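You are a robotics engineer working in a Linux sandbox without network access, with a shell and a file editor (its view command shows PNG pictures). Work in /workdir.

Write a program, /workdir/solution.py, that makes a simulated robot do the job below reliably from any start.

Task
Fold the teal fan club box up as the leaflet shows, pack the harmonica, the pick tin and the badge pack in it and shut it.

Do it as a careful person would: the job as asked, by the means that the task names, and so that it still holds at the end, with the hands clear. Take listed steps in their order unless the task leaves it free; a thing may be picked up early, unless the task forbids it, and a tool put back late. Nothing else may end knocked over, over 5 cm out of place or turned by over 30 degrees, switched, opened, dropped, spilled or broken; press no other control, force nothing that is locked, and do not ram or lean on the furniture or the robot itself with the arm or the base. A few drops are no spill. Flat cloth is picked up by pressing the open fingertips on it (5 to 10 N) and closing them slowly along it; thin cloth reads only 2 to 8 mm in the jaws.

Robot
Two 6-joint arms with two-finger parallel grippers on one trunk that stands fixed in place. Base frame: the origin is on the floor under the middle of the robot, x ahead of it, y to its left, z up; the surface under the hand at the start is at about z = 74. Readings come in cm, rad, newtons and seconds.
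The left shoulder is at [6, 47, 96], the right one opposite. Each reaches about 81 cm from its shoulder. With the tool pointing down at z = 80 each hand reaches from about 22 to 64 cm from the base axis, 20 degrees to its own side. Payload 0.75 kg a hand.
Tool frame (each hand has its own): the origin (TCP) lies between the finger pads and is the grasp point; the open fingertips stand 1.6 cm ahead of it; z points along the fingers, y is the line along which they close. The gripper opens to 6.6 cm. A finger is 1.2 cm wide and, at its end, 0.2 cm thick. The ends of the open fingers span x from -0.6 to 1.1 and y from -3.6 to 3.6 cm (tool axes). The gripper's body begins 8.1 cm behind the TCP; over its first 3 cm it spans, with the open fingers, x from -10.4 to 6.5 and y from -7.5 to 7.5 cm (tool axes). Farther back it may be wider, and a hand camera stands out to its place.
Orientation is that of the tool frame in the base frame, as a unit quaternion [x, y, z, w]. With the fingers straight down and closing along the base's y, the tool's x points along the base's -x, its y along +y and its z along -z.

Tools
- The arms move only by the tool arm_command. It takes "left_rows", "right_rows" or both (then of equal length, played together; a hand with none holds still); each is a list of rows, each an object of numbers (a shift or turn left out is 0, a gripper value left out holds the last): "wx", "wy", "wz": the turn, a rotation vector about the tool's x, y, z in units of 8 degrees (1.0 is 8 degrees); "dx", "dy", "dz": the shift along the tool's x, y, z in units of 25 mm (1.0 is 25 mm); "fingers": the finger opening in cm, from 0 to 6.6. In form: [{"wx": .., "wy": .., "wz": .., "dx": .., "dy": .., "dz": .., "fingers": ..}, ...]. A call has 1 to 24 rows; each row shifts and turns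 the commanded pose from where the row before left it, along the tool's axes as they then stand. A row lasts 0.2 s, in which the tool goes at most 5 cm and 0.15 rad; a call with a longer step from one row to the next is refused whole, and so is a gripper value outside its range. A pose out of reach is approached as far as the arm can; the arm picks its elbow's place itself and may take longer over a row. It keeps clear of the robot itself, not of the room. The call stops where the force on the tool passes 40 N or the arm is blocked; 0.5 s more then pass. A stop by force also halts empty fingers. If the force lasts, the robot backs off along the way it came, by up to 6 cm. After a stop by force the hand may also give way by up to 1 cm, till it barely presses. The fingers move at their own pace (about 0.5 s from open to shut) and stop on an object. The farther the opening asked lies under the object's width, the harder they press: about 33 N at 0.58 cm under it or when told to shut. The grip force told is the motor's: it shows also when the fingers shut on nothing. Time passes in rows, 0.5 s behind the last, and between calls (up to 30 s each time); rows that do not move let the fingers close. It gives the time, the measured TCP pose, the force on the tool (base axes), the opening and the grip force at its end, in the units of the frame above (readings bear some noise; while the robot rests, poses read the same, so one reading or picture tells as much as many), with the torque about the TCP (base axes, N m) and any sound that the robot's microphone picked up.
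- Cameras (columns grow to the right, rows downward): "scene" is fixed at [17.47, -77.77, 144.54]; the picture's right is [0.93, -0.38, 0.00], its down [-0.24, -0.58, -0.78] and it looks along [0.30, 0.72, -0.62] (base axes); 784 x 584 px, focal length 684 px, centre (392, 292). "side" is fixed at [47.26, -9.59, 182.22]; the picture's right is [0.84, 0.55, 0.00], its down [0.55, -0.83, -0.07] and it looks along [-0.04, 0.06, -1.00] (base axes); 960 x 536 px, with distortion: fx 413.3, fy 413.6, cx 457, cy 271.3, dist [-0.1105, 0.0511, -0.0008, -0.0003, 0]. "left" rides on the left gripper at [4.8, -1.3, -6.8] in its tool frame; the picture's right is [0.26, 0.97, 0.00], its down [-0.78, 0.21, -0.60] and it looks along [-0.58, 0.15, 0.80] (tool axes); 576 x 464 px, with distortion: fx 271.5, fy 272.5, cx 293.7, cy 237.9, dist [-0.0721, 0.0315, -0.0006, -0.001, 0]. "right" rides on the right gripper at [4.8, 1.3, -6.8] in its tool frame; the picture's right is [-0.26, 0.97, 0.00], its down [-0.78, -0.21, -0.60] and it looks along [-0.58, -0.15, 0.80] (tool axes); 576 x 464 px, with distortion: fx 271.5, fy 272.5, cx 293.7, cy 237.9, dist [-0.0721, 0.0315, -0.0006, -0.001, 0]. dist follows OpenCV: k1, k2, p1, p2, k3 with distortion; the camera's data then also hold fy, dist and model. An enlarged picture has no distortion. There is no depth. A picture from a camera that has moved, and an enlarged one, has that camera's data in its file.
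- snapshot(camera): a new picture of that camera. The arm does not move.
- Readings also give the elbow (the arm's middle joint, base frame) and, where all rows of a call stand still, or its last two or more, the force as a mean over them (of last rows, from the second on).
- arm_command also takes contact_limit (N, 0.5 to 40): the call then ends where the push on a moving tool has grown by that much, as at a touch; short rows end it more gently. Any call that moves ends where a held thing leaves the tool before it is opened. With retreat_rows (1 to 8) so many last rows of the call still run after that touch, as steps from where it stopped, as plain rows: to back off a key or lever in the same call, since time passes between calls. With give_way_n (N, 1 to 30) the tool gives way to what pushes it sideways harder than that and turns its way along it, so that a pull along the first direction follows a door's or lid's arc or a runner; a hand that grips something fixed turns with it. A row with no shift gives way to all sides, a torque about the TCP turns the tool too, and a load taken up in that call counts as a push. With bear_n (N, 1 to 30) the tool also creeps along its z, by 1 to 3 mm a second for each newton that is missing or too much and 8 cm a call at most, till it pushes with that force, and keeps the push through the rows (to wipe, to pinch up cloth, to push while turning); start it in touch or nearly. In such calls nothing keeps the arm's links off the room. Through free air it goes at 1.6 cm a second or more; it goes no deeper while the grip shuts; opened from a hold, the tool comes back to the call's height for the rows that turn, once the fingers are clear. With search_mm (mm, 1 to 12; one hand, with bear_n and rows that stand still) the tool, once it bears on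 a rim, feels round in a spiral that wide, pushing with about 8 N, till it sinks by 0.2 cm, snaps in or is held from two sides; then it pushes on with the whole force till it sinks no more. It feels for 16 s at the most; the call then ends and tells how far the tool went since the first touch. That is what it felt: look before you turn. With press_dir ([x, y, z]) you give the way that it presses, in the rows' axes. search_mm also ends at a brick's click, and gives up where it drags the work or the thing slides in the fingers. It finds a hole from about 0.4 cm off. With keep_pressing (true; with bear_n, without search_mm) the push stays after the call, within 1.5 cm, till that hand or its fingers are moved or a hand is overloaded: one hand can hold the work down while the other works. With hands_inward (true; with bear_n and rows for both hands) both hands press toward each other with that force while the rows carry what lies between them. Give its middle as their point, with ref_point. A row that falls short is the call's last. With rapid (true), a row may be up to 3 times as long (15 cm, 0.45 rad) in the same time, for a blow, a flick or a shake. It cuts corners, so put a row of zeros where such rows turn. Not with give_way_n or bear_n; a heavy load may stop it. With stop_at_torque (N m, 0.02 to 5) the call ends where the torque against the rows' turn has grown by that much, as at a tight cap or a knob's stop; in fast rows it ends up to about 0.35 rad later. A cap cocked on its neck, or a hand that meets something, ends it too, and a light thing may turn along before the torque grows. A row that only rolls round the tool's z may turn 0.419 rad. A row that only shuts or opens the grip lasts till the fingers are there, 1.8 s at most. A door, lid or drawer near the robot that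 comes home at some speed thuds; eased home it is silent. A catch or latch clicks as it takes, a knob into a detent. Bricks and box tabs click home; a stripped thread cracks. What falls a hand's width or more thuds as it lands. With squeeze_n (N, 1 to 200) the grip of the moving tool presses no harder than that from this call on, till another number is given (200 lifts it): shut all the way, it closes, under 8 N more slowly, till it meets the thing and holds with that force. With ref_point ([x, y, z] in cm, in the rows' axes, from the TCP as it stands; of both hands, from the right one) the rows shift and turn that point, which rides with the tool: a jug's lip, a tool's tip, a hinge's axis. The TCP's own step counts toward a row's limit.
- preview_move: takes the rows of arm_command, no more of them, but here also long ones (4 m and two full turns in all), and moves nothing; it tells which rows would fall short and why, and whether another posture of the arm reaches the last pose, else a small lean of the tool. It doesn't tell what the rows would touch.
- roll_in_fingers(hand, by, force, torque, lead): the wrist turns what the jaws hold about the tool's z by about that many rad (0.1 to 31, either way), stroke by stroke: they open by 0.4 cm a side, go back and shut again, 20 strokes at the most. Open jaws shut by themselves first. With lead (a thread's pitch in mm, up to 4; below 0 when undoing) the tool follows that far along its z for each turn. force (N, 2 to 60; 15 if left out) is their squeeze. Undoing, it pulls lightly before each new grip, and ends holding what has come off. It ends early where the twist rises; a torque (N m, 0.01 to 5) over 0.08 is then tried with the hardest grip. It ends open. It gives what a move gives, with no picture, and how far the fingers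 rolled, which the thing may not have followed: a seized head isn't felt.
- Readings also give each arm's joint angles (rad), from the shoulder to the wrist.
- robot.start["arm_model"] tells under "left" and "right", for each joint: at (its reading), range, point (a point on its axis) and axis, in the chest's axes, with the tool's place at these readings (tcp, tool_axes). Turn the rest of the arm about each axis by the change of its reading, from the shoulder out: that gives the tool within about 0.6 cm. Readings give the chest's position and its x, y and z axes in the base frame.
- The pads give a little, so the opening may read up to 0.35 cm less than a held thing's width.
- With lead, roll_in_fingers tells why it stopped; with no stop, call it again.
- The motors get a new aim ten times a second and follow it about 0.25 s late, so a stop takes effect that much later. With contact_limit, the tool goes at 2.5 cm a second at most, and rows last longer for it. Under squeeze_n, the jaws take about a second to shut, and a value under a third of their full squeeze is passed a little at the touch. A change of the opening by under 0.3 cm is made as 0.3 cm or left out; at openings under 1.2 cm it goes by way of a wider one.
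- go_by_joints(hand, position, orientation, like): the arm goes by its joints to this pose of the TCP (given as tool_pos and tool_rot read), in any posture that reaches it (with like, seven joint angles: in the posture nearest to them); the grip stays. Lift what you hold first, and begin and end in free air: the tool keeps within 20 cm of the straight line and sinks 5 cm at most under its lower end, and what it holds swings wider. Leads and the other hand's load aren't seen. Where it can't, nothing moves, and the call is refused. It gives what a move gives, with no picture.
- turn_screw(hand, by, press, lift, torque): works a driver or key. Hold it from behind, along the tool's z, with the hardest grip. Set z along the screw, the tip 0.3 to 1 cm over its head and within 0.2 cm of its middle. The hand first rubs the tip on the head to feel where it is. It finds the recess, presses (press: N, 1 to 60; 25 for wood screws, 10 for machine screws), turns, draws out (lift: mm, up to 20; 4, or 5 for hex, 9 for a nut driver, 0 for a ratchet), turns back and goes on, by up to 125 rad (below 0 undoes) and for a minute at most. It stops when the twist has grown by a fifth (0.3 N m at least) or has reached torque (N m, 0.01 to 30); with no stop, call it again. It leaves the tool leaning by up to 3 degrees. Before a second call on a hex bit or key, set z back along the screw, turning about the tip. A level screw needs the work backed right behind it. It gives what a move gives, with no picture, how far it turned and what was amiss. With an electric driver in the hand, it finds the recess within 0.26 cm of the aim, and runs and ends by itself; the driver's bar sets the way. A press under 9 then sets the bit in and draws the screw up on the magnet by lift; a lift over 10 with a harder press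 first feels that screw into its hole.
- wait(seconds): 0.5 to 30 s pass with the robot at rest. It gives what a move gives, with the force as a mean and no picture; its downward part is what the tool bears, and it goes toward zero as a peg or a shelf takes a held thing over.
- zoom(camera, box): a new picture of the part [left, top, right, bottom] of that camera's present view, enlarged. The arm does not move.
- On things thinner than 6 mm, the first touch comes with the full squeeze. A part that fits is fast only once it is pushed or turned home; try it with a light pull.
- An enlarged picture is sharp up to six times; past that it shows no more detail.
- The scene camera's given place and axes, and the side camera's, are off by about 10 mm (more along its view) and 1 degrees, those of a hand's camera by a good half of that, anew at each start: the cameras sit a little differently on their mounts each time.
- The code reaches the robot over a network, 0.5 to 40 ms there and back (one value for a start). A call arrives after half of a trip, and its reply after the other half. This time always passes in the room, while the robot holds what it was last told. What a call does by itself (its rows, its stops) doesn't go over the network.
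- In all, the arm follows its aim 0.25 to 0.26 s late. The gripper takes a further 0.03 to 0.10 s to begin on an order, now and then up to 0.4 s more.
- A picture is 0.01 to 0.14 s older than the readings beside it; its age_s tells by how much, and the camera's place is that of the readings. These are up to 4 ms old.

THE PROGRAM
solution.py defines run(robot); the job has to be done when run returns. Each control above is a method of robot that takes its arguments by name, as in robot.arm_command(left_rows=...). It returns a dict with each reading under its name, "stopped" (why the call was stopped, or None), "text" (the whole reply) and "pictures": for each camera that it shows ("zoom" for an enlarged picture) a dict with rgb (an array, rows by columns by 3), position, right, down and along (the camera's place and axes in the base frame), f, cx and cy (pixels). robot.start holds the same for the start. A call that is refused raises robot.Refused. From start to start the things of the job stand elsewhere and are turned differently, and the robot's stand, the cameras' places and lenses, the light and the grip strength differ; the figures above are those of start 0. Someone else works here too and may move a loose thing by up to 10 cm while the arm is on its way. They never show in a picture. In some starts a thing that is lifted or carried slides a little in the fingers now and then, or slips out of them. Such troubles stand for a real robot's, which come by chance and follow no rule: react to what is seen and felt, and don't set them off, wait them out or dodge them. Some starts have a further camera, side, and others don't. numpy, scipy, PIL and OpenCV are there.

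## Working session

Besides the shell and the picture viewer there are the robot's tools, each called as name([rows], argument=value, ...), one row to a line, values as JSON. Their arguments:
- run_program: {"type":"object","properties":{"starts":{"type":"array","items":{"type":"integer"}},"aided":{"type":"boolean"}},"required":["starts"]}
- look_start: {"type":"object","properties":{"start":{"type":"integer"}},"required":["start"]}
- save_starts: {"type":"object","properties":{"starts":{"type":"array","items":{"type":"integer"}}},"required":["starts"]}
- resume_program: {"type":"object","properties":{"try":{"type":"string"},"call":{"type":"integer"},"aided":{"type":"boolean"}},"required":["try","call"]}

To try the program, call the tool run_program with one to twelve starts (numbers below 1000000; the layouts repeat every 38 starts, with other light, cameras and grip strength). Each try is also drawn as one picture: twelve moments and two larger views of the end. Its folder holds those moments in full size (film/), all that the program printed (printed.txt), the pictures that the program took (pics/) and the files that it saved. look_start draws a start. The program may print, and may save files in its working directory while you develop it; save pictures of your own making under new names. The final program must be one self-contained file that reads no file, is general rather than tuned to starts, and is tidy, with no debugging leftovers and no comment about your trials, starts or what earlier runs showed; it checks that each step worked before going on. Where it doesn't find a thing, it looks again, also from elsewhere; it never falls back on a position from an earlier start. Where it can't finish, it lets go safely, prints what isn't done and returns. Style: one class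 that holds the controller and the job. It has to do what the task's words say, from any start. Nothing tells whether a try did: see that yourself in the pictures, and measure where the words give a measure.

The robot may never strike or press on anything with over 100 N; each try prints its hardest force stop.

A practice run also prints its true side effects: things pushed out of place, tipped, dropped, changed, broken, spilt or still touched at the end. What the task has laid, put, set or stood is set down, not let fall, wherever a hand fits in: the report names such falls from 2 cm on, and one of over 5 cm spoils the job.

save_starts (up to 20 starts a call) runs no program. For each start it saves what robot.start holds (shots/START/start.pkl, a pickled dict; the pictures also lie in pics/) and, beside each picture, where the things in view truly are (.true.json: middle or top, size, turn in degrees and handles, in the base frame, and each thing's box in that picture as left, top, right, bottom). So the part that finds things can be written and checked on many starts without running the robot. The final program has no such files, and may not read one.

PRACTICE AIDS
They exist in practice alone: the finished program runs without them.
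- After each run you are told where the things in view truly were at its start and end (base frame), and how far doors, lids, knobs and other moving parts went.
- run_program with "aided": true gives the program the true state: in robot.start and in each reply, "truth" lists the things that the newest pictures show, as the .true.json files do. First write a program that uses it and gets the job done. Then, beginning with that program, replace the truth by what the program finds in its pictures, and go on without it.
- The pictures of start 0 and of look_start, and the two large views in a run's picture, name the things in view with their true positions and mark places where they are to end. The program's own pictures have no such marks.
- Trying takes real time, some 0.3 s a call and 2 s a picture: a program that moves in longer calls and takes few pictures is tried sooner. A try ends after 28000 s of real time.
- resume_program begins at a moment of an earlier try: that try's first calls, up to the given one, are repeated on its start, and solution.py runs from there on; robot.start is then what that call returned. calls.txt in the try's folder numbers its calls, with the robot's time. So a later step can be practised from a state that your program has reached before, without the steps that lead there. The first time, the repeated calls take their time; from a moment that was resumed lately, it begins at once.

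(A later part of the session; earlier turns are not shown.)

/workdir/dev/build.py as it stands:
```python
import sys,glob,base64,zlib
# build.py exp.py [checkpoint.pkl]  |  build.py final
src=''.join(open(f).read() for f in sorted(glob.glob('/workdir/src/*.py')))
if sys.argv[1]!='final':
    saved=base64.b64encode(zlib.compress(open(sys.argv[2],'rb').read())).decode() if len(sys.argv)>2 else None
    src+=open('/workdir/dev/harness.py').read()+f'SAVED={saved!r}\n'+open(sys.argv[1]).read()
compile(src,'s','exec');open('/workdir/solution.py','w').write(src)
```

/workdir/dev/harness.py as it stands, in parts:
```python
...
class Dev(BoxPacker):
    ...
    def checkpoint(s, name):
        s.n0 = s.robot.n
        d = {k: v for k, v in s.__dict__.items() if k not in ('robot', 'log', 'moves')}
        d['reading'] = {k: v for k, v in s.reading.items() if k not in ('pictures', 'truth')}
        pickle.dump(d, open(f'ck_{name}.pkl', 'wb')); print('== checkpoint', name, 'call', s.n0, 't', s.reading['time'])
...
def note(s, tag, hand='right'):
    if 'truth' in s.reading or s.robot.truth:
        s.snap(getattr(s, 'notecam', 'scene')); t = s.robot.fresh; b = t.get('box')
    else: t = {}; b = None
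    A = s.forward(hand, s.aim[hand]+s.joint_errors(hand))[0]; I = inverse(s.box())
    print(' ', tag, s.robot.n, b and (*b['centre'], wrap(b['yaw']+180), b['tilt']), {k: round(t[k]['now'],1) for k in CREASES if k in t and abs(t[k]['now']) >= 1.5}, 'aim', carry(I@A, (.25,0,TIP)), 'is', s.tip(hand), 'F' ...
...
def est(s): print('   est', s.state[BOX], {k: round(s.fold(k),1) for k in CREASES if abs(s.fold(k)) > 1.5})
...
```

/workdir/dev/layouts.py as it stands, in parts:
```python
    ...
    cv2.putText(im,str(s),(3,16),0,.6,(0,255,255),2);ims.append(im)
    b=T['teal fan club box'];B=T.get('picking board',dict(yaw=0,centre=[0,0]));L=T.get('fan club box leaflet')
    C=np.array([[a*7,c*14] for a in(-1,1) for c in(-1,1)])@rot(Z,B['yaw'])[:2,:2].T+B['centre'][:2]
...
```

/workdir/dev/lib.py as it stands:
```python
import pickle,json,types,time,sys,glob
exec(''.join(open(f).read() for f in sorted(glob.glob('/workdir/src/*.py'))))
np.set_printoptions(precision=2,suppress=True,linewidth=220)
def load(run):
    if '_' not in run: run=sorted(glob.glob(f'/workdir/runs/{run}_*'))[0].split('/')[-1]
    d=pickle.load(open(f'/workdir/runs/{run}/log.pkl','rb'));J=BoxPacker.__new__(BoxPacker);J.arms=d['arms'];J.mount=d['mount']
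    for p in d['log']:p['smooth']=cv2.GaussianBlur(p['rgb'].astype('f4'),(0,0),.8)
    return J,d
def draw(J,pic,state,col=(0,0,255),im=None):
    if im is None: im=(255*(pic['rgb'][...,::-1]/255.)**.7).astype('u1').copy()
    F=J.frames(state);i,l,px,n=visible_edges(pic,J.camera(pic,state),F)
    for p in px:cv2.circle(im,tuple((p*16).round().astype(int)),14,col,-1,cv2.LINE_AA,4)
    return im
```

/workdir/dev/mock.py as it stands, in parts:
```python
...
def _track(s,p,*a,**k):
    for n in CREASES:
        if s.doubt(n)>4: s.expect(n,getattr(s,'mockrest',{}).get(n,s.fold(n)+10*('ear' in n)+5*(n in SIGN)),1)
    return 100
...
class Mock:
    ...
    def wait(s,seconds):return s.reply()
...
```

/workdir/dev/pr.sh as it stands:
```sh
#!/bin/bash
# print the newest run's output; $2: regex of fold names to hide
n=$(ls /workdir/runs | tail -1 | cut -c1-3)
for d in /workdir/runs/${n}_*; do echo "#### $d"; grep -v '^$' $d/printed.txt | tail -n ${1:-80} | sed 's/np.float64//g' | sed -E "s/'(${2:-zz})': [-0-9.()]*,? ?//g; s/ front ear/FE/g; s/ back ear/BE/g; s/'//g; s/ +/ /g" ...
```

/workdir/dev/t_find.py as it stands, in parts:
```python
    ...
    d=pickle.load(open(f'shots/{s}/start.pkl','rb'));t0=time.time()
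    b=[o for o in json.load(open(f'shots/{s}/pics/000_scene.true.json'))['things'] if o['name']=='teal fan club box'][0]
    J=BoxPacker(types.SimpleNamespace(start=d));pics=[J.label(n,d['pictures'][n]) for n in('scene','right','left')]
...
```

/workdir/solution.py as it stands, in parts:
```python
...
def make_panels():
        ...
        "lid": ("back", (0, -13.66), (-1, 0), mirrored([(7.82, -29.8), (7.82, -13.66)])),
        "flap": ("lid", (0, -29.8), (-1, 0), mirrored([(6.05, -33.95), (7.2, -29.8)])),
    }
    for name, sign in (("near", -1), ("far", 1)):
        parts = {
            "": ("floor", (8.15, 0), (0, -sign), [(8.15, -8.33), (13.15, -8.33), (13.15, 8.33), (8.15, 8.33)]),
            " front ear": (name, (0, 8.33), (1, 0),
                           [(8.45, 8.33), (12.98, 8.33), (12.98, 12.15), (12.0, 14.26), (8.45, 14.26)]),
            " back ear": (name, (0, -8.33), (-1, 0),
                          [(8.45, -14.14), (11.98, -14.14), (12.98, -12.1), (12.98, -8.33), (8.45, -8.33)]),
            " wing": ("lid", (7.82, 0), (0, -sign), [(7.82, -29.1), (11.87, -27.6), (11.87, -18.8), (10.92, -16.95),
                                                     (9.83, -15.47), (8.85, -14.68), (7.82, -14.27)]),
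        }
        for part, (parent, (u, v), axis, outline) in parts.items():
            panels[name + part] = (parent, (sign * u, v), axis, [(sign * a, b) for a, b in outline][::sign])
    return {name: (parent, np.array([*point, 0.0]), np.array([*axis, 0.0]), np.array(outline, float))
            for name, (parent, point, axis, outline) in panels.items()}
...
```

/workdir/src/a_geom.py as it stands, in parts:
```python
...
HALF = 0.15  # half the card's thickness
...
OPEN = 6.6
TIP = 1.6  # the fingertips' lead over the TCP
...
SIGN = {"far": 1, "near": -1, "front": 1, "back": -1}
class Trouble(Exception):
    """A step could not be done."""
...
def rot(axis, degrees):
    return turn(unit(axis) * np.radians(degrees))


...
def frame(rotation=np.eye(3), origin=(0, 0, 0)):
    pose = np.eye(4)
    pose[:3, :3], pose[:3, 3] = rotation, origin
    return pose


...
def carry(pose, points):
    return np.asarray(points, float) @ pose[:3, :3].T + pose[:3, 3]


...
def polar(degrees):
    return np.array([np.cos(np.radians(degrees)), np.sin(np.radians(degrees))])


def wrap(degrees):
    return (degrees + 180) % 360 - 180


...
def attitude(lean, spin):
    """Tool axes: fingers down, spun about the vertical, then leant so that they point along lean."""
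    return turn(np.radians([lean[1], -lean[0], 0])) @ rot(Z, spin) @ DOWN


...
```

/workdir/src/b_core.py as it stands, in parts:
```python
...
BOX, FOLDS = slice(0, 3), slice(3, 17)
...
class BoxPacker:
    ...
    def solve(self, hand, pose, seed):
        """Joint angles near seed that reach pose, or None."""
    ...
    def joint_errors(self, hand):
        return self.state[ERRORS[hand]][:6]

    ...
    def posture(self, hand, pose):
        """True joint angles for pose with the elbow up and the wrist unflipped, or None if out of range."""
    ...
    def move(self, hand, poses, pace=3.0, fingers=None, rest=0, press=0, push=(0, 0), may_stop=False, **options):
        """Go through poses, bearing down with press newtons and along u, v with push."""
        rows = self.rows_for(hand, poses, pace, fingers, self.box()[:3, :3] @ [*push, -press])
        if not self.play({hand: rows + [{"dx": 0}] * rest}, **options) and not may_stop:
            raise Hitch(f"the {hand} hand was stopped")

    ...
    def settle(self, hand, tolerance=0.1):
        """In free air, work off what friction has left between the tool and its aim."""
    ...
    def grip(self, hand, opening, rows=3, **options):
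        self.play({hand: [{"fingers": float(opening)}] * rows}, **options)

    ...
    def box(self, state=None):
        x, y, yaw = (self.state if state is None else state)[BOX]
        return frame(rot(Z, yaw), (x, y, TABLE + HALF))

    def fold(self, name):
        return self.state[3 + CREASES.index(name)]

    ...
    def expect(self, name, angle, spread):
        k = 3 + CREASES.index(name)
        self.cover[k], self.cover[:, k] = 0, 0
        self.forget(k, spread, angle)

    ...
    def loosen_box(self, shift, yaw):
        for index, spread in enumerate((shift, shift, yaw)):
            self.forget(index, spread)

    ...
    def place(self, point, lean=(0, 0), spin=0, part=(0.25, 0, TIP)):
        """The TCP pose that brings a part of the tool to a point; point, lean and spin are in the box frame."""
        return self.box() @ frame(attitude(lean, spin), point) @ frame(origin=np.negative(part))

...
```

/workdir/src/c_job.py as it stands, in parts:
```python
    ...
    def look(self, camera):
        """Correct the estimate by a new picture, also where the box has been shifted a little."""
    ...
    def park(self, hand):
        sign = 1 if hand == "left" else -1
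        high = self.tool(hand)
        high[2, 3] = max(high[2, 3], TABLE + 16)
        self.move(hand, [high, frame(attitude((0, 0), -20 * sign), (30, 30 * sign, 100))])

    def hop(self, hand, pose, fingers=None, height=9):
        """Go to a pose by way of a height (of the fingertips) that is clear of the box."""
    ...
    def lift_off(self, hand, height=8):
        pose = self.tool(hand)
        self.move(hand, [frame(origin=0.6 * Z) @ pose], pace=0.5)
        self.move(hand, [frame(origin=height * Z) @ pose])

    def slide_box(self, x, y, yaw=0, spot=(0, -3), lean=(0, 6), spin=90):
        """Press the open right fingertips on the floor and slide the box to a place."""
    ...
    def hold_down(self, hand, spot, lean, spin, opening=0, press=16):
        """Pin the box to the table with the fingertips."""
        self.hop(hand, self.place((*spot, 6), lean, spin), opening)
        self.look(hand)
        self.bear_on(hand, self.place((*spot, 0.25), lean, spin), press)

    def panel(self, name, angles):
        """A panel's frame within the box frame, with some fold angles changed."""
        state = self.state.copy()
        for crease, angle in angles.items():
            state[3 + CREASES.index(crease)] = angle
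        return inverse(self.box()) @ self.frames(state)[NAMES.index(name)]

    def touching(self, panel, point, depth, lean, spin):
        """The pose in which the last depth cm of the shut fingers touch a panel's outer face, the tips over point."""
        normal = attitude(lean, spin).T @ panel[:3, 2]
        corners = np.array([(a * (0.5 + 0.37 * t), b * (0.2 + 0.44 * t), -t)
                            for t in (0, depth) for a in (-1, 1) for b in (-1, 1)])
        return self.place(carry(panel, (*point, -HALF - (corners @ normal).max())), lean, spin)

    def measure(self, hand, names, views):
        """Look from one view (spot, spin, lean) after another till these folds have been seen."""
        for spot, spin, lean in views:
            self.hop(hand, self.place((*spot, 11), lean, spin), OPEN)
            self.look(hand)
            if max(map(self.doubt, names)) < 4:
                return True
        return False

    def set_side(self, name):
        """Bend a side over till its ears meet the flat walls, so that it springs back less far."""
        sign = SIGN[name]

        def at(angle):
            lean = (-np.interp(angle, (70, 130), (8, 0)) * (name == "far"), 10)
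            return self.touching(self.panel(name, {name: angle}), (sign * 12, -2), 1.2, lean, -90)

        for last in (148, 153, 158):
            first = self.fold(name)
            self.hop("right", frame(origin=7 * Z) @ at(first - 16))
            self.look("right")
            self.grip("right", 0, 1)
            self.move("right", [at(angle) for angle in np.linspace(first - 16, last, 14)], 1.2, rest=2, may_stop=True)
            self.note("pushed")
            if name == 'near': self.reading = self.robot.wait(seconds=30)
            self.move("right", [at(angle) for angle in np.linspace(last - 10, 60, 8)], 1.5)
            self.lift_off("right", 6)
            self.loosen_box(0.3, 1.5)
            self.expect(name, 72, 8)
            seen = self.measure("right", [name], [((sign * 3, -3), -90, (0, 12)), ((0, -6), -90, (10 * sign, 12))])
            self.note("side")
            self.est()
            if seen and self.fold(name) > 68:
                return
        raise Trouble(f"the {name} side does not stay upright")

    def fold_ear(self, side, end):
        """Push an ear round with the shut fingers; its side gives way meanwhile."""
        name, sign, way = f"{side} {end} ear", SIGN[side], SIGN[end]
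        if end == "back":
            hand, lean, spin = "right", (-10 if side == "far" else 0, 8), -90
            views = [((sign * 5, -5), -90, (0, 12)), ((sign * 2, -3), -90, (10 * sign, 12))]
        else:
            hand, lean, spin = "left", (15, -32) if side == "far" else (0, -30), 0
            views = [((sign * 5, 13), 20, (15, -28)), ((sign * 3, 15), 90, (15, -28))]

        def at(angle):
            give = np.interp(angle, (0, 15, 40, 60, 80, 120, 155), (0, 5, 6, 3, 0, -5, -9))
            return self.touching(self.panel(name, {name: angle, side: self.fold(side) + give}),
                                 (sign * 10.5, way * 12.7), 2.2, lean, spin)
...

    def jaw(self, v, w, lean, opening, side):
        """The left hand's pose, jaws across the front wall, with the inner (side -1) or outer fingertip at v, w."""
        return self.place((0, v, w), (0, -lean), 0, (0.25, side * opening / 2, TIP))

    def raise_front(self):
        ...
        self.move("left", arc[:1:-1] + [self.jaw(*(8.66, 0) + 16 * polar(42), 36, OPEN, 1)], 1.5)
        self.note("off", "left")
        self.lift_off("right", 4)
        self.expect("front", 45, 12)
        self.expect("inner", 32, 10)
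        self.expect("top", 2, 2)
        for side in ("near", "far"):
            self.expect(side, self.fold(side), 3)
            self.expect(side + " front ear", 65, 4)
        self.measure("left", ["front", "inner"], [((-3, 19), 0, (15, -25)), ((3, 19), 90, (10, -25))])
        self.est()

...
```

```bash
cd /workdir; python3 - <<'E'
p='src/c_job.py';s=open(p).read()
a=s.index("    def touching(");b=s.index("    def measure(")
s=s[:a]+'''    def touching(self, panel, point, depth, lean, spin, finger=0, opening=0):
        """The pose in which the last depth cm of a finger (0: both, shut) touch a panel's outer face, the tip over point."""
        normal = attitude(lean, spin).T @ panel[:3, 2]
        corners = np.array([(a * (0.5 + 0.37 * t), b, -t) for t in (0, depth) for a in (-1, 1)
                            for b in (np.multiply((0.1 * t, 0.2 + 0.44 * t), finger) if finger else
                                      np.multiply((-1, 1), 0.2 + 0.44 * t))])
        return self.place(carry(panel, (*point, -HALF - (corners @ normal).max())), lean, spin,
                          (0.25, finger * opening / 2, TIP))

'''+s[b:]
a=s.index("    def set_side(");b=s.index("    def jaw(")
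s=s[:a]+'''    def set_side(self, name):
        """Bend a side over as far as its ears allow and hold it there, so that it springs back to upright."""
        sign = SIGN[name]

        def at(angle):
            lean = (-np.interp(angle, (70, 130), (8, 0)) * (name == "far"), 10)
            return self.touching(self.panel(name, {name: angle}), (sign * 12, -2), 1.2, lean, -90)

        for last in (156, 162, 168):
            first = self.fold(name) - 16
            self.hop("right", frame(origin=7 * Z) @ at(first))
            self.look("right")
            self.grip("right", 0, 1)
            self.move("right", [at(angle) for angle in np.linspace(first, last, 14)], 1.2, may_stop=True)
            self.reading = self.robot.wait(seconds=8)
            self.note("pushed")
            self.move("right", [at(angle) for angle in np.linspace(last - 10, 70, 8)], 1.5)
            self.lift_off("right", 6)
            self.loosen_box(0.3, 1.5)
            self.expect(name, 80, 8)
            for end in ("front", "back"):
                self.expect(f"{name} {end} ear", -1, 3)
            seen = self.measure("right", [name], [((sign * 3, -3), -90, (0, 12)), ((0, -6), -90, (10 * sign, 12))])
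            self.note("side")
            self.est()
            if seen and self.fold(name) > 80:
                return
        raise Trouble(f"the {name} side does not stay upright")

    def fold_ear(self, side, end):
        """Push an ear round with one fingertip, low down so that its side stays upright."""
        name, sign, way, opening = f"{side} {end} ear", SIGN[side], SIGN[end], 2.8
        if end == "back":
            hand, tries, rest = "right", (135, 143, 150), 60
            views = [((sign * 5, -5), -90, (0, 12)), ((sign * 2, -3), -90, (10 * sign, 12))]
        else:
            hand, tries, rest = "left", (125, 132, 138), 52
            views = [((sign * 5, 13), 20, (15, -28)), ((sign * 3, 15), 90, (15, -28))]

        def at(angle):
            return self.touching(self.panel(name, {name: angle}), (sign * 9.25, way * 12.7), 2.5, (0, -34 * way),
                                 -90 * way + sign * way * max(0, angle - 100), sign * way, opening)

        for last in tries:
            first = self.fold(name)
            aside = self.box()[:3, :3] @ (polar(first) * (sign, way) @ [X, Y])
            self.hop(hand, frame(origin=8 * Z + aside) @ at(first), opening)
            self.look(hand)
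            self.move(hand, [frame(origin=5 * Z + aside) @ at(first)], 1.5, rest=1)
            self.settle(hand, 0.2)
            self.move(hand, [frame(origin=aside) @ at(first)], 1.5, rest=1)
            self.note("down", hand)
            self.move(hand, [at(angle) for angle in np.linspace(first, 40, 4)], 1.0, rest=1)
            self.note("third", hand)
            self.move(hand, [at(angle) for angle in np.linspace(40, 80, 4)[1:]], 1.0, rest=1)
            self.note("half", hand)
            self.move(hand, [at(angle) for angle in np.linspace(80, last, 6)[1:]], 1.0, rest=1)
            self.note("pushed", hand)
            self.move(hand, [at(angle) for angle in np.linspace(last, 45, 5)[1:]], 1.5)
            self.lift_off(hand, 7)
            self.loosen_box(0.3, 1.5)
            self.expect(name, 45, 22)
            self.expect(side, self.fold(side), 3)
            seen = self.measure(hand, [name], views)
            self.note("ear", hand)
            self.est()
            if seen and self.fold(name) > rest:
                return
        raise Trouble(f"the {name} does not stay folded in")

'''+s[b:]
open(p,'w').write(s)
E
cat > dev/e9.py <<'E'
def experiment(j):
    j.park('left')
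    j.slide_box(39,-20,spin=-90);j.note('slid');j.hop('right',j.place((0,-10,14),(0,10),-90))
    j.hold_down('left',(0,11.2),(12,-30),0,press=18);j.note('hold','left')
    for side in('near','far'): j.set_side(side)
    j.checkpoint('set')
    for side in('near','far'): j.fold_ear(side,'back')
    j.lift_off('left',9);j.park('left')
    j.slide_box(36.5,-20.3,spin=-90);j.note('slid')
    j.checkpoint('back')
    j.hold_down('right',(0,-4),(0,20),-90,OPEN);j.note('hold')
    for side in('near','far'): j.fold_ear(side,'front')
    j.lift_off('right',4);j.park('left')
    j.checkpoint('ears')
E
sed -i "s/s.fold(n)+10\*('ear' in n)+5\*(n in SIGN)/s.fold(n)+22*('ear' in n)+4*(n in SIGN)/" dev/mock.py
python3 dev/build.py dev/e9.py runs/025_start2/ck_hold.pkl; python3 dev/mock.py 2
python3 - <<'E'
import sys;sys.path.insert(0,'/workdir/dev')
from lib import *
for way in(1,-1):
  for sign in(1,-1):
    for ang in(0,135):
        R=attitude((0,-34*way),-90*way+sign*way*max(0,ang-100));print(way,sign,ang,'x',R[:,0],'finger y',R[:,1]*sign*way,'ear dir',(-sign*np.sin(np.radians(ang)),way*np.cos(np.radians(ang))))
E
```

```text
== checkpoint set call 195 t 54.80000000000001
== checkpoint back call 237 t 124.00000000000001
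Traceback (most recent call last):
  File "<string>", line 1131, in run
  File "<string>", line 1155, in experiment
  File "<string>", line 996, in fold_ear
  File "<string>", line 520, in move
  File "<string>", line 510, in rows_for
  File "<string>", line 486, in trace
Hitch: the left hand cannot reach [ 39.3 -13.   77.4] 259 158
1 1 0 x [-0.    0.83 -0.56] finger y [ 1.  0. -0.] ear dir (np.float64(-0.0), np.float64(1.0))
1 1 135 x [-0.57  0.68 -0.46] finger y [ 0.82  0.48 -0.32] ear dir (np.float64(-0.7071067811865476), np.float64(-0.7071067811865475))
1 -1 0 x [-0.    0.83 -0.56] finger y [-1. -0.  0.] ear dir (np.float64(0.0), np.float64(1.0))
1 -1 135 x [ 0.57  0.68 -0.46] finger y [-0.82  0.48 -0.32] ear dir (np.float64(0.7071067811865476), np.float64(-0.7071067811865475))
-1 1 0 x [-0.   -0.83 -0.56] finger y [ 1. -0. -0.] ear dir (np.float64(-0.0), np.float64(-1.0))
-1 1 135 x [-0.57 -0.68 -0.46] finger y [ 0.82 -0.48 -0.32] ear dir (np.float64(-0.7071067811865476), np.float64(0.7071067811865475))
-1 -1 0 x [-0.   -0.83 -0.56] finger y [-1.  0.  0.] ear dir (np.float64(0.0), np.float64(-1.0))
-1 -1 135 x [ 0.57 -0.68 -0.46] finger y [-0.82 -0.48 -0.32] ear dir (np.float64(0.7071067811865476), np.float64(0.7071067811865475))
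```

```bash
cd /workdir; cat > /tmp/t.py <<'E'
import sys;sys.path.insert(0,'/workdir/dev')
from lib import *
for s in range(20):
    T={o['name']:o for o in json.load(open(f'/workdir/shots/{s}/pics/000_scene.true.json'))['things']}
    for c in('left','right','side'):
        try: T.update({o['name']:o for o in json.load(open(f'/workdir/shots/{s}/pics/000_{c}.true.json'))['things']})
        except: pass
    out=[]
    for n in('picking board','harmonica','pick tin','badge pack'):
        o=T[n];sz=o['size'];R=rot(Z,o['yaw'])
        g=np.stack(np.meshgrid(np.linspace(-.5,.5,41)*sz[0],np.linspace(-.5,.5,41)*sz[1],[0]),-1).reshape(-1,3)@R.T+o['centre']
        m=g[(g[:,0]>27)&(g[:,0]<46)];out.append((round(m[:,1].min(),1),round(m[m[:,1].argmin(),0])) if len(m) else None)
    print(s,T['teal fan club box']['centre'][:2],wrap(T['teal fan club box']['yaw']+180),str(out).replace('np.float64',''))
print(T['harmonica'],T['picking board'])
J,d=load('035');J.state=d['log'][-1]['state'].copy()
for bx,by in((36.5,-20.3),(36.5,-19),(35.5,-19),(35,-19),(35,-18)):
  J.state[BOX]=bx,by,0
  for lean in((0,-34),(0,-40),(6,-34),(10,-34)):
    r=[]
    for sign in(-1,1):
      for a in(0,60,90,110,130):
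        name=('far' if sign>0 else 'near')+' front ear'
        P=J.touching(J.panel(name,{name:a,'far':85,'near':85}),(sign*9.25,12.7),2.5,lean,-90+sign*max(0,a-100),sign,2.8)
        q=J.solve('left',P,np.array([-.9,.9,.9,0,1,0])+0) 
        q=J.posture('left',P)
        r.append(None if q is None else round(q[2],2))
    print(bx,by,lean,str(r).replace('np.float64',''))
E
python3 /tmp/t.py
```

```text
0 [45.3, -9.6] 12.0 [((10.6), 31), ((13.6), 33), ((18.3), 39), ((25.8), 46)]
1 [48.3, -11.3] 2.0 [((9.4), 45), ((29.8), 36), ((22.8), 42), ((13.7), 46)]
2 [39.8, -9.8] -6.0 [((10.6), 28), None, ((15.5), 39), ((13.5), 29)]
3 [46.5, -24.8] 24.0 [((1.6), 36), ((4.3), 39), ((8.0), 45), None]
4 [49.1, -17.7] 2.0 [((7.4), 46), ((11.6), 46), ((20.9), 46), None]
5 [33.6, -16.9] -19.0 [((4.9), 34), ((24.6), 46), ((16.7), 41), ((9.3), 35)]Traceback (most recent call last):
  File "/tmp/t.py", line 10, in <module>
    o=T[n];sz=o['size'];R=rot(Z,o['yaw'])
      ~^^^
KeyError: 'picking board'
```

```bash
cd /workdir; sed -i 's/        o=T\[n\];sz/        if n not in T: out.append("?");continue\n        o=T[n];sz/' /tmp/t.py; python3 /tmp/t.py | tail -n +7
```

```text
6 [43.2, -16.3] -27.0 ['?', None, None, None]
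7 [42.6, -13.0] -46.0 ['?', ((9.1), 38), ((10.3), 46), None]
8 [39.6, -1.5] 32.0 ['?', ((28.0), 41), None, None]
9 [41.8, -7.4] -1.0 ['?', ((19.2), 44), ((26.0), 41), ((32.4), 35)]
10 [44.3, -13.4] -28.0 [((16.5), 46), ((35.4), 46), None, None]
11 [32.3, -11.8] 28.0 [((12.6), 46), None, ((17.3), 44), ((19.1), 35)]
12 [48.5, -21.3] -22.0 ['?', ((14.9), 41), ((16.6), 46), None]
13 [39.1, -14.5] -25.0 [((15.7), 45), ((21.1), 36), ((20.0), 45), None]
14 [44.7, -20.3] -12.0 [((2.5), 32), ((5.8), 34), ((11.4), 39), ((17.1), 46)]
15 [44.1, -10.5] -31.0 ['?', ((16.5), 42), None, None]
16 [41.9, -24.0] -19.0 [((0.5), 44), ((22.6), 46), ((14.0), 43), ((4.4), 42)]
17 [42.7, -3.0] -16.0 [((23.1), 46), ((34.8), 29), ((32.2), 38), ((26.6), 45)]
18 [35.0, -10.2] 2.0 [((15.0), 39), ((37.4), 46), ((28.1), 44), ((19.5), 39)]
19 [45.5, -11.3] -18.0 [((13.7), 46), ((33.1), 35), ((26.9), 41), ((18.2), 46)]
{'name': 'harmonica', 'centre': [38.2, 37.1, 75.8], 'size': [10.2, 2.7, 1.9], 'yaw': -146.0, 'tilt': 0, 'foot_top_z': [74.9, 76.8], 'box': [415, 124, 448, 159]} {'name': 'picking board', 'centre': [43.5, 29.2, 74.4], 'size': [14.0, 28.0, 0.9], 'yaw': -146.0, 'tilt': 0, 'foot_top_z': [74.0, 74.9], 'box': [402, 115, 521, 217]}
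36.5 -20.3 (0, -34) [(1.46), (1.26), (1.11), (1.0), (0.9), (0.89), (0.98), (0.88), None, None]
36.5 -20.3 (0, -40) [(1.54), (1.35), (1.21), (1.12), (1.03), (1.01), (1.09), (1.0), None, None]
36.5 -20.3 (6, -34) [(1.52), (1.33), (1.19), (1.08), (0.99), (1.0), (1.08), (0.98), None, None]
36.5 -20.3 (10, -34) [(1.55), (1.37), (1.23), (1.13), (1.05), (1.05), (1.14), (1.04), (0.91), None]
36.5 -19 (0, -34) [(1.52), (1.33), (1.19), (1.09), (1.0), (0.98), (1.07), (0.97), None, None]
36.5 -19 (0, -40) [(1.6), (1.42), (1.28), (1.2), (1.12), (1.08), (1.17), (1.08), (0.97), None]
36.5 -19 (6, -34) [(1.58), (1.4), (1.26), (1.17), (1.08), (1.08), (1.16), (1.07), (0.95), None]
36.5 -19 (10, -34) [(1.61), (1.44), (1.31), (1.21), (1.13), (1.13), (1.21), (1.12), (1.0), None]
35.5 -19 (0, -34) [(1.55), (1.36), (1.22), (1.13), (1.04), (1.04), (1.11), (1.02), (0.89), None]
35.5 -19 (0, -40) [(1.63), (1.45), (1.32), (1.23), (1.16), (1.13), (1.21), (1.13), (1.02), None]
35.5 -19 (6, -34) [(1.6), (1.43), (1.29), (1.2), (1.12), (1.12), (1.2), (1.11), (0.99), None]
35.5 -19 (10, -34) [(1.63), (1.46), (1.34), (1.24), (1.17), (1.17), (1.25), (1.16), (1.05), (0.88)]
35 -19 (0, -34) [(1.56), (1.38), (1.24), (1.14), (1.06), (1.06), (1.14), (1.05), (0.92), None]
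35 -19 (0, -40) [(1.64), (1.46), (1.33), (1.25), (1.17), (1.16), (1.23), (1.15), (1.04), None]
35 -19 (6, -34) [(1.61), (1.44), (1.31), (1.22), (1.13), (1.15), (1.22), (1.13), (1.02), None]
35 -19 (10, -34) [(1.64), (1.48), (1.35), (1.26), (1.18), (1.2), (1.27), (1.18), (1.07), (0.91)]
35 -18 (0, -34) [(1.61), (1.43), (1.3), (1.2), (1.12), (1.12), (1.19), (1.11), (0.99), None]
35 -18 (0, -40) [(1.68), (1.51), (1.38), (1.3), (1.23), (1.21), (1.28), (1.21), (1.11), (0.96)]
35 -18 (6, -34) [(1.66), (1.49), (1.36), (1.27), (1.2), (1.2), (1.27), (1.19), (1.08), (0.92)]
35 -18 (10, -34) [(1.69), (1.52), (1.4), (1.32), (1.24), (1.25), (1.32), (1.24), (1.13), (0.98)]
```

```bash
cd /workdir; grep -v '^$' runs/025_start2/printed.txt | sed -n '/checkpoint hold/,$p' | sed 's/np.float64//g; s/ front ear/FE/g; s/ back ear/BE/g; s/ \+/ /g' | tr -d "'" | cut -c1-200 | head -50; sed -n '/def fold_ear/,/raise Trouble/p' runs/025_start2/solution.py; python3 - <<'E'
import pickle,numpy as np
d=pickle.load(open('/workdir/shots/2/start.pkl','rb'));print(np.round(d['arm_model']['left']['range'],2).tolist(), np.round(d['arm_model']['left']['point'],1).tolist(),d['arm_model']['left']['tcp'],d['arm_model']['left']['at'])
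E
```

```text
== checkpoint hold call 154 t 207.4
 hold 163 (36.4, -20.6, 74.2, 0.0, 0) {near: 64.0, far: 64.2} aim [-5.5 16.5 0.25] is [-5.57 16.72 0.3 ] F [-5. 12. 29.] w 0.0 21.1
 pushed 168 (34.4, -21.5, 74.2, -6.0, 0) {near: 63.9, far: 93.1, farFE: 18.6} aim [6.76 8.82 4.03] is [6.86 9.26 4.28] F [ 9. 8. -2.] w 0.0 3.3
 ear 174 (34.4, -21.5, 74.2, -6.0, 0) {near: 63.9, far: 65.4, farFE: 5.6} aim [ 5.25 9.27 11. ] is [ 5.44 9.46 10.89] F [ 7. 5. -2.] w 0.0 3.6
 est [ 37.1 -20.83 1.83] {near: (64.5), far: (64.5), farFE: (58.0)}
 pushed 181 (34.4, -21.5, 74.2, -6.0, 0) {near: 63.8, far: 67.8, farFE: 5.6} aim [10.99 -6.62 3.8 ] is [11.25 -6.98 3.64] F [-6. -3. 2.] w 6.55 0.1
 narrow 183 (34.4, -21.5, 74.2, -6.0, 0) {near: 63.8, far: 67.2, farFE: 5.6} aim [ 9.94 -6.62 3.8 ] is [10.26 -6.68 3.66] F [ 7. 2. -4.] w 4.51 0.0
 pinched 185 (34.4, -21.6, 74.2, -6.0, 0) {near: 63.8, far: 65.5, farFE: 5.6} aim [ 9.26 -5.29 3.38] is [ 9.27 -5.2 3.23] F [-1. -1. 2.] w 1.52 0.0
 ear 191 (34.2, -21.6, 74.2, -7.0, 0) {near: 63.8, far: 65.4, farFE: 5.6} aim [ 5.2 -3.53 11. ] is [ 5.28 -3.5 10.98] F [ 6. 3. -2.] w 6.59 0.0
 est [ 37. -21.17 0.4 ] {near: (64.5), far: (64.5), farFE: (58.0), farBE: (90.0)}
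 hold 200 (34.3, -21.7, 74.2, -7.0, 0) {near: 63.8, far: 65.4, farFE: 5.6} aim [ 5.5 16.5 0.25] is [ 5.52 16.46 0.41] F [-9. 12. 25.] w 0.0 21.3
 NOTE call 203 right hand out of reach, approached as far as the arm can: row 4 (row 4: the arm would meet the robots body; short by 0.3 cm and 0.0 rad)
 NOTE call 204 right hand out of reach, approached as far as the arm can: row 1 (row 1: the arm would meet the robots body; short by 0.5 cm and 0.0 rad)
 pushed 205 (34.3, -21.8, 74.3, -7.0, 1) {near: 55.3, far: 65.4, farFE: 5.6} aim [-13.19 11.96 1.57] is [-13.17 12.01 1.58] F [-6. -2. 10.] w 0.0 5.5
 ear 211 (36.3, -22.6, 74.2, -1.0, 0) {near: 64.3, far: 65.2, farFE: 5.6} aim [-5.14 8.86 11. ] is [-4.55 8.23 10.14] F [-4. -5. 1.] w 0.0 5.7
 est [ 36.87 -21.15 -1.25] {near: (64.3), nearFE: (58.0), far: (65.6), farFE: (26.6), farBE: (90.0)}
 pushed 218 (36.3, -22.3, 74.2, -2.0, 0) {near: 108.1, far: 65.2, farFE: 5.6} aim [-11.04 -6.63 3.81] is [-10.85 -7.38 3.2 ] F [-5. -5. 4.] w 6.51 0.0
 narrow 220 (36.4, -22.3, 74.2, -2.0, 0) {near: 107.8, far: 65.2, farFE: 5.6} aim [-9.99 -6.63 3.81] is [-9.73 -7.32 3.12] F [-6. -3. 2.] w 4.48 0.1
 pinched 222 (36.4, -22.3, 74.2, -2.0, 0) {near: 99.3, far: 65.2, farFE: 5.6} aim [-9.3 -5.29 3.39] is [-9.12 -5.83 2.78] F [-5. -4. 3.] w 1.41 0.0
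 ear 228 (38.2, -22.8, 74.2, 3.0, 0) {near: 64.3, far: 65.1, farFE: 5.6} aim [-5. -4. 11.] is [-4.51 -4.49 10.36] F [-5. -3. -0.] w 6.55 0.0
 est [ 36.8 -21.24 -1.33] {near: (64.0), nearFE: (58.0), nearBE: (90.0), far: (65.5), farFE: (26.6), farBE: (90.0)}
== checkpoint ears call 230 t 289.2
    def fold_ear(self, side, end):
        """Push an ear round with the fingers; a back ear is then pinched flat against its side."""
        name, sign = f"{side} {end} ear", SIGN[side]
        point, lean = (sign * 12.9, SIGN[end] * 11.7), (0, 21 if end == "front" else 8)
        goal = 50 if end == "front" else 82

        def at(angle, opening=0):
            return self.touching(name, {name: angle}, point, 2.0, lean, -90, -sign * (opening > 0), opening)

        def arc(first, last, opening=0):
            return [at(angle, opening) for angle in np.linspace(first, last, int(abs(last - first) / 15) + 2)[1:]]

        for _ in range(3):
            first = self.fold(name) - 18
            self.hop("right", frame(origin=5 * Z) @ at(first), 0)
            self.look("right")
            self.move("right", [at(first)], 1.5)
            if end == "front":
                self.move("right", arc(first, 120), 1.0, rest=1)
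                self.note("pushed")
                self.move("right", arc(120, goal - 5), 1.5)
            else:
                middle = max(first, 45)
                self.move("right", arc(first, middle), 1.0)
                self.move("right", [at(middle + 15, OPEN)], 1.2, OPEN)
                self.move("right", arc(middle + 15, 140, OPEN), 1.0)
                self.note("pushed")
                self.move("right", [at(140, 4.5)], 0.6, 4.5, squeeze_n=15)
                self.note("narrow")
                self.move("right", [at(165, 1.4)], 0.5, 1.4, 2)
                self.note("pinched")
                self.move("right", [at(140, OPEN)] + arc(140, goal, OPEN), 1.2, OPEN)
            self.lift_off("right", 7)
            self.loosen_box(0.3, 1.5)
            self.expect(name, goal + 8, 12)
            self.expect(side, self.fold(side), 3)
            self.inspect("right", (sign * 5, 9 if end == "front" else -4), -90, (0, 12))
            self.note("ear")
            self.est()
            if self.fold(name) > goal:
                return
        raise Trouble(f"the {name} does not stay folded in")
[[-3.05, 3.05], [-1.82, 1.22], [0.0, 0.0], [0.03, 3.11], [-3.05, 3.05], [-1.83, 2.2], [-3.05, 3.05]] [[6.0, 47.0, -4.8], [6.0, 47.0, 0.0], [6.0, 47.0, 0.0], [11.6, 40.3, 29.3], [24.4, 25.0, 30.3], [30.8, 17.4, 30.8], [30.7, 17.5, 20.4]] [30.65, 17.63, 10.87] [0.87284, 0.09268, 0.0, 1.42733, -0.00017, 1.63834, 0.86952]
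```

```bash
cd /workdir; cat > /tmp/t.py <<'E'
import sys;sys.path.insert(0,'/workdir/dev')
from lib import *
J,d=load('035');J.state=d['log'][-1]['state'].copy()
J.in_range=lambda *a:True
for bx,by in((36.5,-20.3),(35.5,-20),(34.5,-20)):
  J.state[BOX]=bx,by,0
  for lu,lv,h in((0,-34,9.25),(12,-34,9.25),(15,-36,10.5),(18,-30,10.5),(20,-36,10.5),(18,-36,11.2)):
    r=[]
    for sign in(-1,1):
      for a in(0,30,60,90,110,125):
        name=('far' if sign>0 else 'near')+' front ear'
        s=np.interp(a,(30,80),(0,1))
        P=J.touching(J.panel(name,{name:a,'far':85,'near':85}),(sign*(9.25+s*(h-9.25)),12.7),2.5,(lu*s*(sign>0),lv),-90+sign*max(0,a-100),sign,2.8)
        q=J.posture('left',P)
        r.append(None if q is None else round(q[1]-J.joint_errors('left')[1],2))
    print(bx,by,lu,lv,h,str(r).replace('np.float64','').replace('(','').replace(')',''))
E
python3 /tmp/t.py
```

```text
36.5 -20.3 0 -34 9.25 [0.81, 0.85, 0.9, 0.98, 1.03, 1.06, 1.09, 1.04, 1.04, 1.09, 1.17, 1.28]
36.5 -20.3 12 -34 9.25 [0.81, 0.85, 0.9, 0.98, 1.03, 1.06, 1.09, 1.04, 0.99, 1.01, 1.07, 1.14]
36.5 -20.3 15 -36 10.5 [0.81, 0.84, 0.88, 0.94, 0.99, 1.02, 1.08, 1.03, 0.96, 0.97, 1.02, 1.08]
36.5 -20.3 18 -30 10.5 [0.83, 0.86, 0.91, 0.98, 1.04, 1.08, 1.12, 1.07, 0.98, 0.99, 1.06, 1.13]
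36.5 -20.3 20 -36 10.5 [0.81, 0.84, 0.88, 0.94, 0.99, 1.02, 1.08, 1.03, 0.94, 0.96, 1.01, 1.06]
36.5 -20.3 18 -36 11.2 [0.81, 0.84, 0.87, 0.92, 0.97, 1.01, 1.08, 1.03, 0.94, 0.95, 1.0, 1.06]
35.5 -20 0 -34 9.25 [0.8, 0.83, 0.88, 0.95, 1.0, 1.03, 1.05, 1.01, 1.0, 1.05, 1.12, 1.21]
35.5 -20 12 -34 9.25 [0.8, 0.83, 0.88, 0.95, 1.0, 1.03, 1.05, 1.01, 0.96, 0.98, 1.04, 1.1]
35.5 -20 15 -36 10.5 [0.79, 0.82, 0.86, 0.91, 0.96, 0.99, 1.04, 1.0, 0.93, 0.94, 0.99, 1.05]
35.5 -20 18 -30 10.5 [0.81, 0.84, 0.88, 0.95, 1.0, 1.04, 1.08, 1.03, 0.95, 0.96, 1.02, 1.09]
35.5 -20 20 -36 10.5 [0.79, 0.82, 0.86, 0.91, 0.96, 0.99, 1.04, 1.0, 0.92, 0.93, 0.98, 1.03]
35.5 -20 18 -36 11.2 [0.79, 0.82, 0.85, 0.9, 0.94, 0.98, 1.04, 1.0, 0.91, 0.92, 0.97, 1.02]
34.5 -20 0 -34 9.25 [0.78, 0.81, 0.87, 0.93, 0.98, 1.01, 1.02, 0.98, 0.98, 1.03, 1.09, 1.17]
34.5 -20 12 -34 9.25 [0.78, 0.81, 0.87, 0.93, 0.98, 1.01, 1.02, 0.98, 0.94, 0.96, 1.02, 1.07]
34.5 -20 15 -36 10.5 [0.78, 0.81, 0.84, 0.9, 0.94, 0.97, 1.01, 0.97, 0.91, 0.92, 0.97, 1.03]
34.5 -20 18 -30 10.5 [0.8, 0.83, 0.87, 0.93, 0.98, 1.02, 1.05, 1.01, 0.93, 0.95, 1.0, 1.06]
34.5 -20 20 -36 10.5 [0.78, 0.81, 0.84, 0.9, 0.94, 0.97, 1.01, 0.97, 0.9, 0.92, 0.97, 1.01]
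34.5 -20 18 -36 11.2 [0.78, 0.81, 0.83, 0.88, 0.93, 0.96, 1.01, 0.97, 0.9, 0.91, 0.96, 1.0]
```

```bash
cd /workdir; python3 - <<'E'
p='src/c_job.py';s=open(p).read()
s=s.replace('''            return self.touching(self.panel(name, {name: angle}), (sign * 9.25, way * 12.7), 2.5, (0, -34 * way),
                                 -90 * way + sign * way * max(0, angle - 100), sign * way, opening)
''','''            stretch = np.interp(angle, (35, 85), (0, 1)) * (name == "far front ear")
            return self.touching(self.panel(name, {name: angle}), (sign * (9.25 + stretch), way * 12.7), 2.5,
                                 (15 * stretch, -34 * way), -90 * way + sign * way * max(0, angle - 100), sign * way, opening)
''')
open(p,'w').write(s)
E
sed -i 's/slide_box(36.5,-20.3/slide_box(35.5,-20/' dev/e9.py
python3 dev/build.py dev/e9.py runs/025_start2/ck_hold.pkl; python3 dev/mock.py 2
```

```text
== checkpoint set call 195 t 54.80000000000001
== checkpoint back call 237 t 124.00000000000001
== checkpoint ears call 268 t 174.80000000000007
ok 268 175
```

resume_program(try="025_start2", call=154, aided=true)

```text
start 2: the program ran to its end; ended at 293 s after 48 calls; force stops 1, the hardest at 48 N; side effects: w box front is still touched; w box right back ear is still touched; picture: runs/038_start2/film.png
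truly, at the start (base frame, cm): teal fan club box middle [39.8, -9.8, 74.1], turned 174.0 degrees; harmonica middle [49.1, 19.6, 75.8], turned 95.0 degrees; teal fan club box inside top [39.8, -9.9, 74.3], turned 174.0 degrees; pick tin middle [41.1, 18.8, 75.8], turned 95.0 degrees; badge pack middle [31.6, 18.0, 75.9], turned 95.0 degrees; teal fan club box right side middle [29.2, -8.7, 74.1], turned to -0.0 degrees (shut 90.0, open 0.0); teal fan club box right front ear middle [30.3, 2.5, 74.1], turned to -0.0 degrees (shut 90.0, open 0.0); teal fan club box right back ear middle [28.1, -19.8, 74.1], turned to 0.0 degrees (shut 90.0, open 0.0); picking board middle [39.6, 18.7, 74.4], turned 95.0 degrees; teal fan club box front wall middle [40.9, 1.3, 74.1], turned to -0.0 degrees (shut 90.0, open 0.0); teal fan club box back wall middle [38.7, -20.9, 74.1], turned to -0.0 degrees (shut 90.0, open 0.0); teal fan club box wall top middle [41.2, 4.2, 74.1], turned to -0.0 degrees (shut 90.0, open 0.0); teal fan club box inner wall middle [41.5, 7.0, 74.1], turned to 0.0 degrees (shut 90.0, open 0.0); teal fan club box left side middle [50.4, -10.8, 74.1], turned to -0.0 degrees (shut 90.0, open 0.0); teal fan club box right lid wing middle [28.0, -30.9, 74.1], turned to 0.0 degrees (shut 90.0, open 0.0); teal fan club box left front ear middle [51.5, 0.4, 74.1], turned to -0.0 degrees (shut 90.0, open 0.0)
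truly, at the end (base frame, cm): teal fan club box middle [38.5, -20.4, 74.2], turned 179.0 degrees; harmonica middle [49.1, 19.6, 75.8], turned 95.0 degrees; teal fan club box inside top [38.5, -20.6, 74.3], turned 179.0 degrees; pick tin middle [41.1, 18.8, 75.8], turned 95.0 degrees; badge pack middle [31.6, 18.0, 75.9], turned 95.0 degrees; teal fan club box front wall middle [38.7, -9.2, 74.2], turned to -0.1 degrees (shut 90.0, open 0.0); teal fan club box wall top middle [38.8, -6.4, 74.2], turned to 0.7 degrees (shut 90.0, open 0.0); teal fan club box right back ear middle [29.6, -31.4, 76.6], turned to -5.5 degrees (shut 90.0, open 0.0); teal fan club box inner wall middle [38.8, -3.6, 74.2], turned to -0.0 degrees (shut 90.0, open 0.0); teal fan club box left front ear middle [47.3, -9.3, 76.6], turned to -0.8 degrees (shut 90.0, open 0.0); teal fan club box right front ear middle [29.6, -9.1, 76.5], turned to -13.0 degrees (shut 90.0, open 0.0); teal fan club box back wall middle [38.4, -31.6, 74.2], turned to 0.4 degrees (shut 90.0, open 0.0); teal fan club box right lid wing middle [28.5, -42.4, 74.2], turned to 0.5 degrees (shut 90.0, open 0.0); teal fan club box lid middle [38.2, -42.2, 74.2], turned to -0.4 degrees (shut 90.0, open 0.0); teal fan club box right side middle [30.1, -20.3, 76.6], turned to 82.2 degrees (shut 90.0, open 0.0); teal fan club box left side middle [47.0, -20.6, 76.6], turned to 82.0 degrees (shut 90.0, open 0.0)
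truly, parts that move: teal fan club box right side turns from 90 (shut) to 0 (open) degrees: -0 at the start, -0 to 148.9 on the way, 82.2 at the end; teal fan club box right front ear turns from 90 (shut) to 0 (open) degrees: -0 at the start, -30 to 0.3 on the way, -13 at the end; teal fan club box right back ear turns from 90 (shut) to 0 (open) degrees: 0 at the start, -30.5 to 0.3 on the way, -5.5 at the end; teal fan club box front wall turns from 90 (shut) to 0 (open) degrees: -0 at the start, -0.1 to 0.2 on the way, -0.1 at the end; teal fan club box back wall turns from 90 (shut) to 0 (open) degrees: -0 at the start, -0.1 to 0.4 on the way, 0.4 at the end; teal fan club box wall top turns from 90 (shut) to 0 (open) degrees: -0 at the start, -0 to 0.7 on the way, 0.7 at the end; teal fan club box inner wall turns from 90 (shut) to 0 (open) degrees: 0 at the start, 0 to 0 on the way, -0 at the end; teal fan club box left side turns from 90 (shut) to 0 (open) degrees: -0 at the start, -0 to 139.3 on the way, 82 at the end
```

```bash
cd /workdir; dev/pr.sh 80
```

```text
#### /workdir/runs/038_start2
 slid 165 (38.4, -20.0, 74.1, 0.0, 0) {near: 64.0, far: 64.2} aim [ 0.09 -3.02 7. ] is [ 0.24 -3.06 6.75] F [ 0. -1. -5.] w 6.59 0.0
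 hold 172 (38.5, -20.2, 74.2, 0.0, 0) {near: 64.0, far: 64.2} aim [-0. 11.2 0.25] is [ 0.1 11.05 0.37] F [-5. 13. 28.] w 0.0 20.7
 pushed 178 (38.6, -20.2, 74.1, 0.0, 0) {near: 148.9, nearFE: -30.0, nearBE: -30.5, far: 64.2} aim [-4.76 -2. 1.85] is [-5.02 -1.99 1.92] F [-10. -8. 12.] w 0.0 3.7
 side 184 (38.6, -20.2, 74.1, 0.0, 0) {near: 87.7, nearFE: -13.0, nearBE: -13.1, far: 64.2} aim [-3.16 -2.75 11. ] is [-2.95 -2.79 10.89] F [-5. -3. -1.] w 6.59 0.0
 est [ 39.24 -20.2 0.21] {near: (88.2), nearBE: (-2.2), far: (64.8)}
 pushed 190 (38.5, -20.4, 74.1, -1.0, 0) {near: 87.7, nearFE: -13.0, nearBE: -13.1, far: 139.3, farFE: -6.7, farBE: -6.7} aim [ 4.76 -2. 1.85] is [ 5.67 -2.36 2.35] F [ 3. -1. 7.] w 0.0 1.4
 side 196 (38.5, -20.4, 74.2, -1.0, 0) {near: 87.7, nearFE: -13.0, nearBE: -13.1, far: 82.0} aim [ 3.2 -2.8 11. ] is [ 3.26 -2.75 10.89] F [ 7. 5. -1.] w 6.59 0.1
 est [ 39.16 -20.37 -0.56] {near: (87.9), nearBE: (-2.1), far: (82.6)}
== checkpoint set call 196 t 282.2
 STOPPED call 202 stopped in row 4 (right hand): the force on the tool passed its limit at 48 N (the readings are from after the stop); the commanded pose is now the measured one
Traceback (most recent call last):
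 File "solution.py", line 1132, in run
 try: experiment(j)
 ~~~~~~~~~~^^^
 File "solution.py", line 1151, in experiment
 for side in(near,far): j.fold_ear(side,back)
 ~~~~~~~~~~^^^^^^^^^^^^^
 File "solution.py", line 991, in fold_ear
 self.move(hand, [frame(origin=aside) @ at(first)], 1.5, rest=1)
 ~~~~~~~~~^^^^^^^^^^^^^^^^^^^^^^^^^^^^^^^^^^^^^^^^^^^^^^^^^^^^^^
 File "solution.py", line 522, in move
 raise Hitch(f"the {hand} hand was stopped")
<run_path>.Hitch: the right hand was stopped
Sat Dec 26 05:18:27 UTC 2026
```

```bash
cd /workdir; python3 - <<'E'
p='src/c_job.py';s=open(p).read()
s=s.replace('''        for last in (156, 162, 168):''','''        for last in (141, 147, 153):''')
s=s.replace('''            self.move("right", [at(angle) for angle in np.linspace(first, last, 14)], 1.2, may_stop=True)
''','''            self.move("right", [at(first)], 1.5)
            self.move("right", [at(angle) for angle in np.linspace(first, last, 12)], 1.2, press=6, push=(-5 * sign, 0), may_stop=True)
''')
s=s.replace('''self.expect(f"{name} {end} ear", -1, 3)''','''self.expect(f"{name} {end} ear", -2, 4.5)''')
s=s.replace("SIGN[end], 2.8","SIGN[end], 3.4").replace("aside = self.box()[:3, :3] @ (polar(first)","aside = 1.8 * self.box()[:3, :3] @ (polar(first)")
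open(p,'w').write(s)
E
python3 dev/build.py dev/e9.py runs/025_start2/ck_hold.pkl; python3 dev/mock.py 2
```

```text
== checkpoint set call 197 t 55.0
== checkpoint back call 239 t 124.4
== checkpoint ears call 270 t 174.80000000000004
ok 270 175
```

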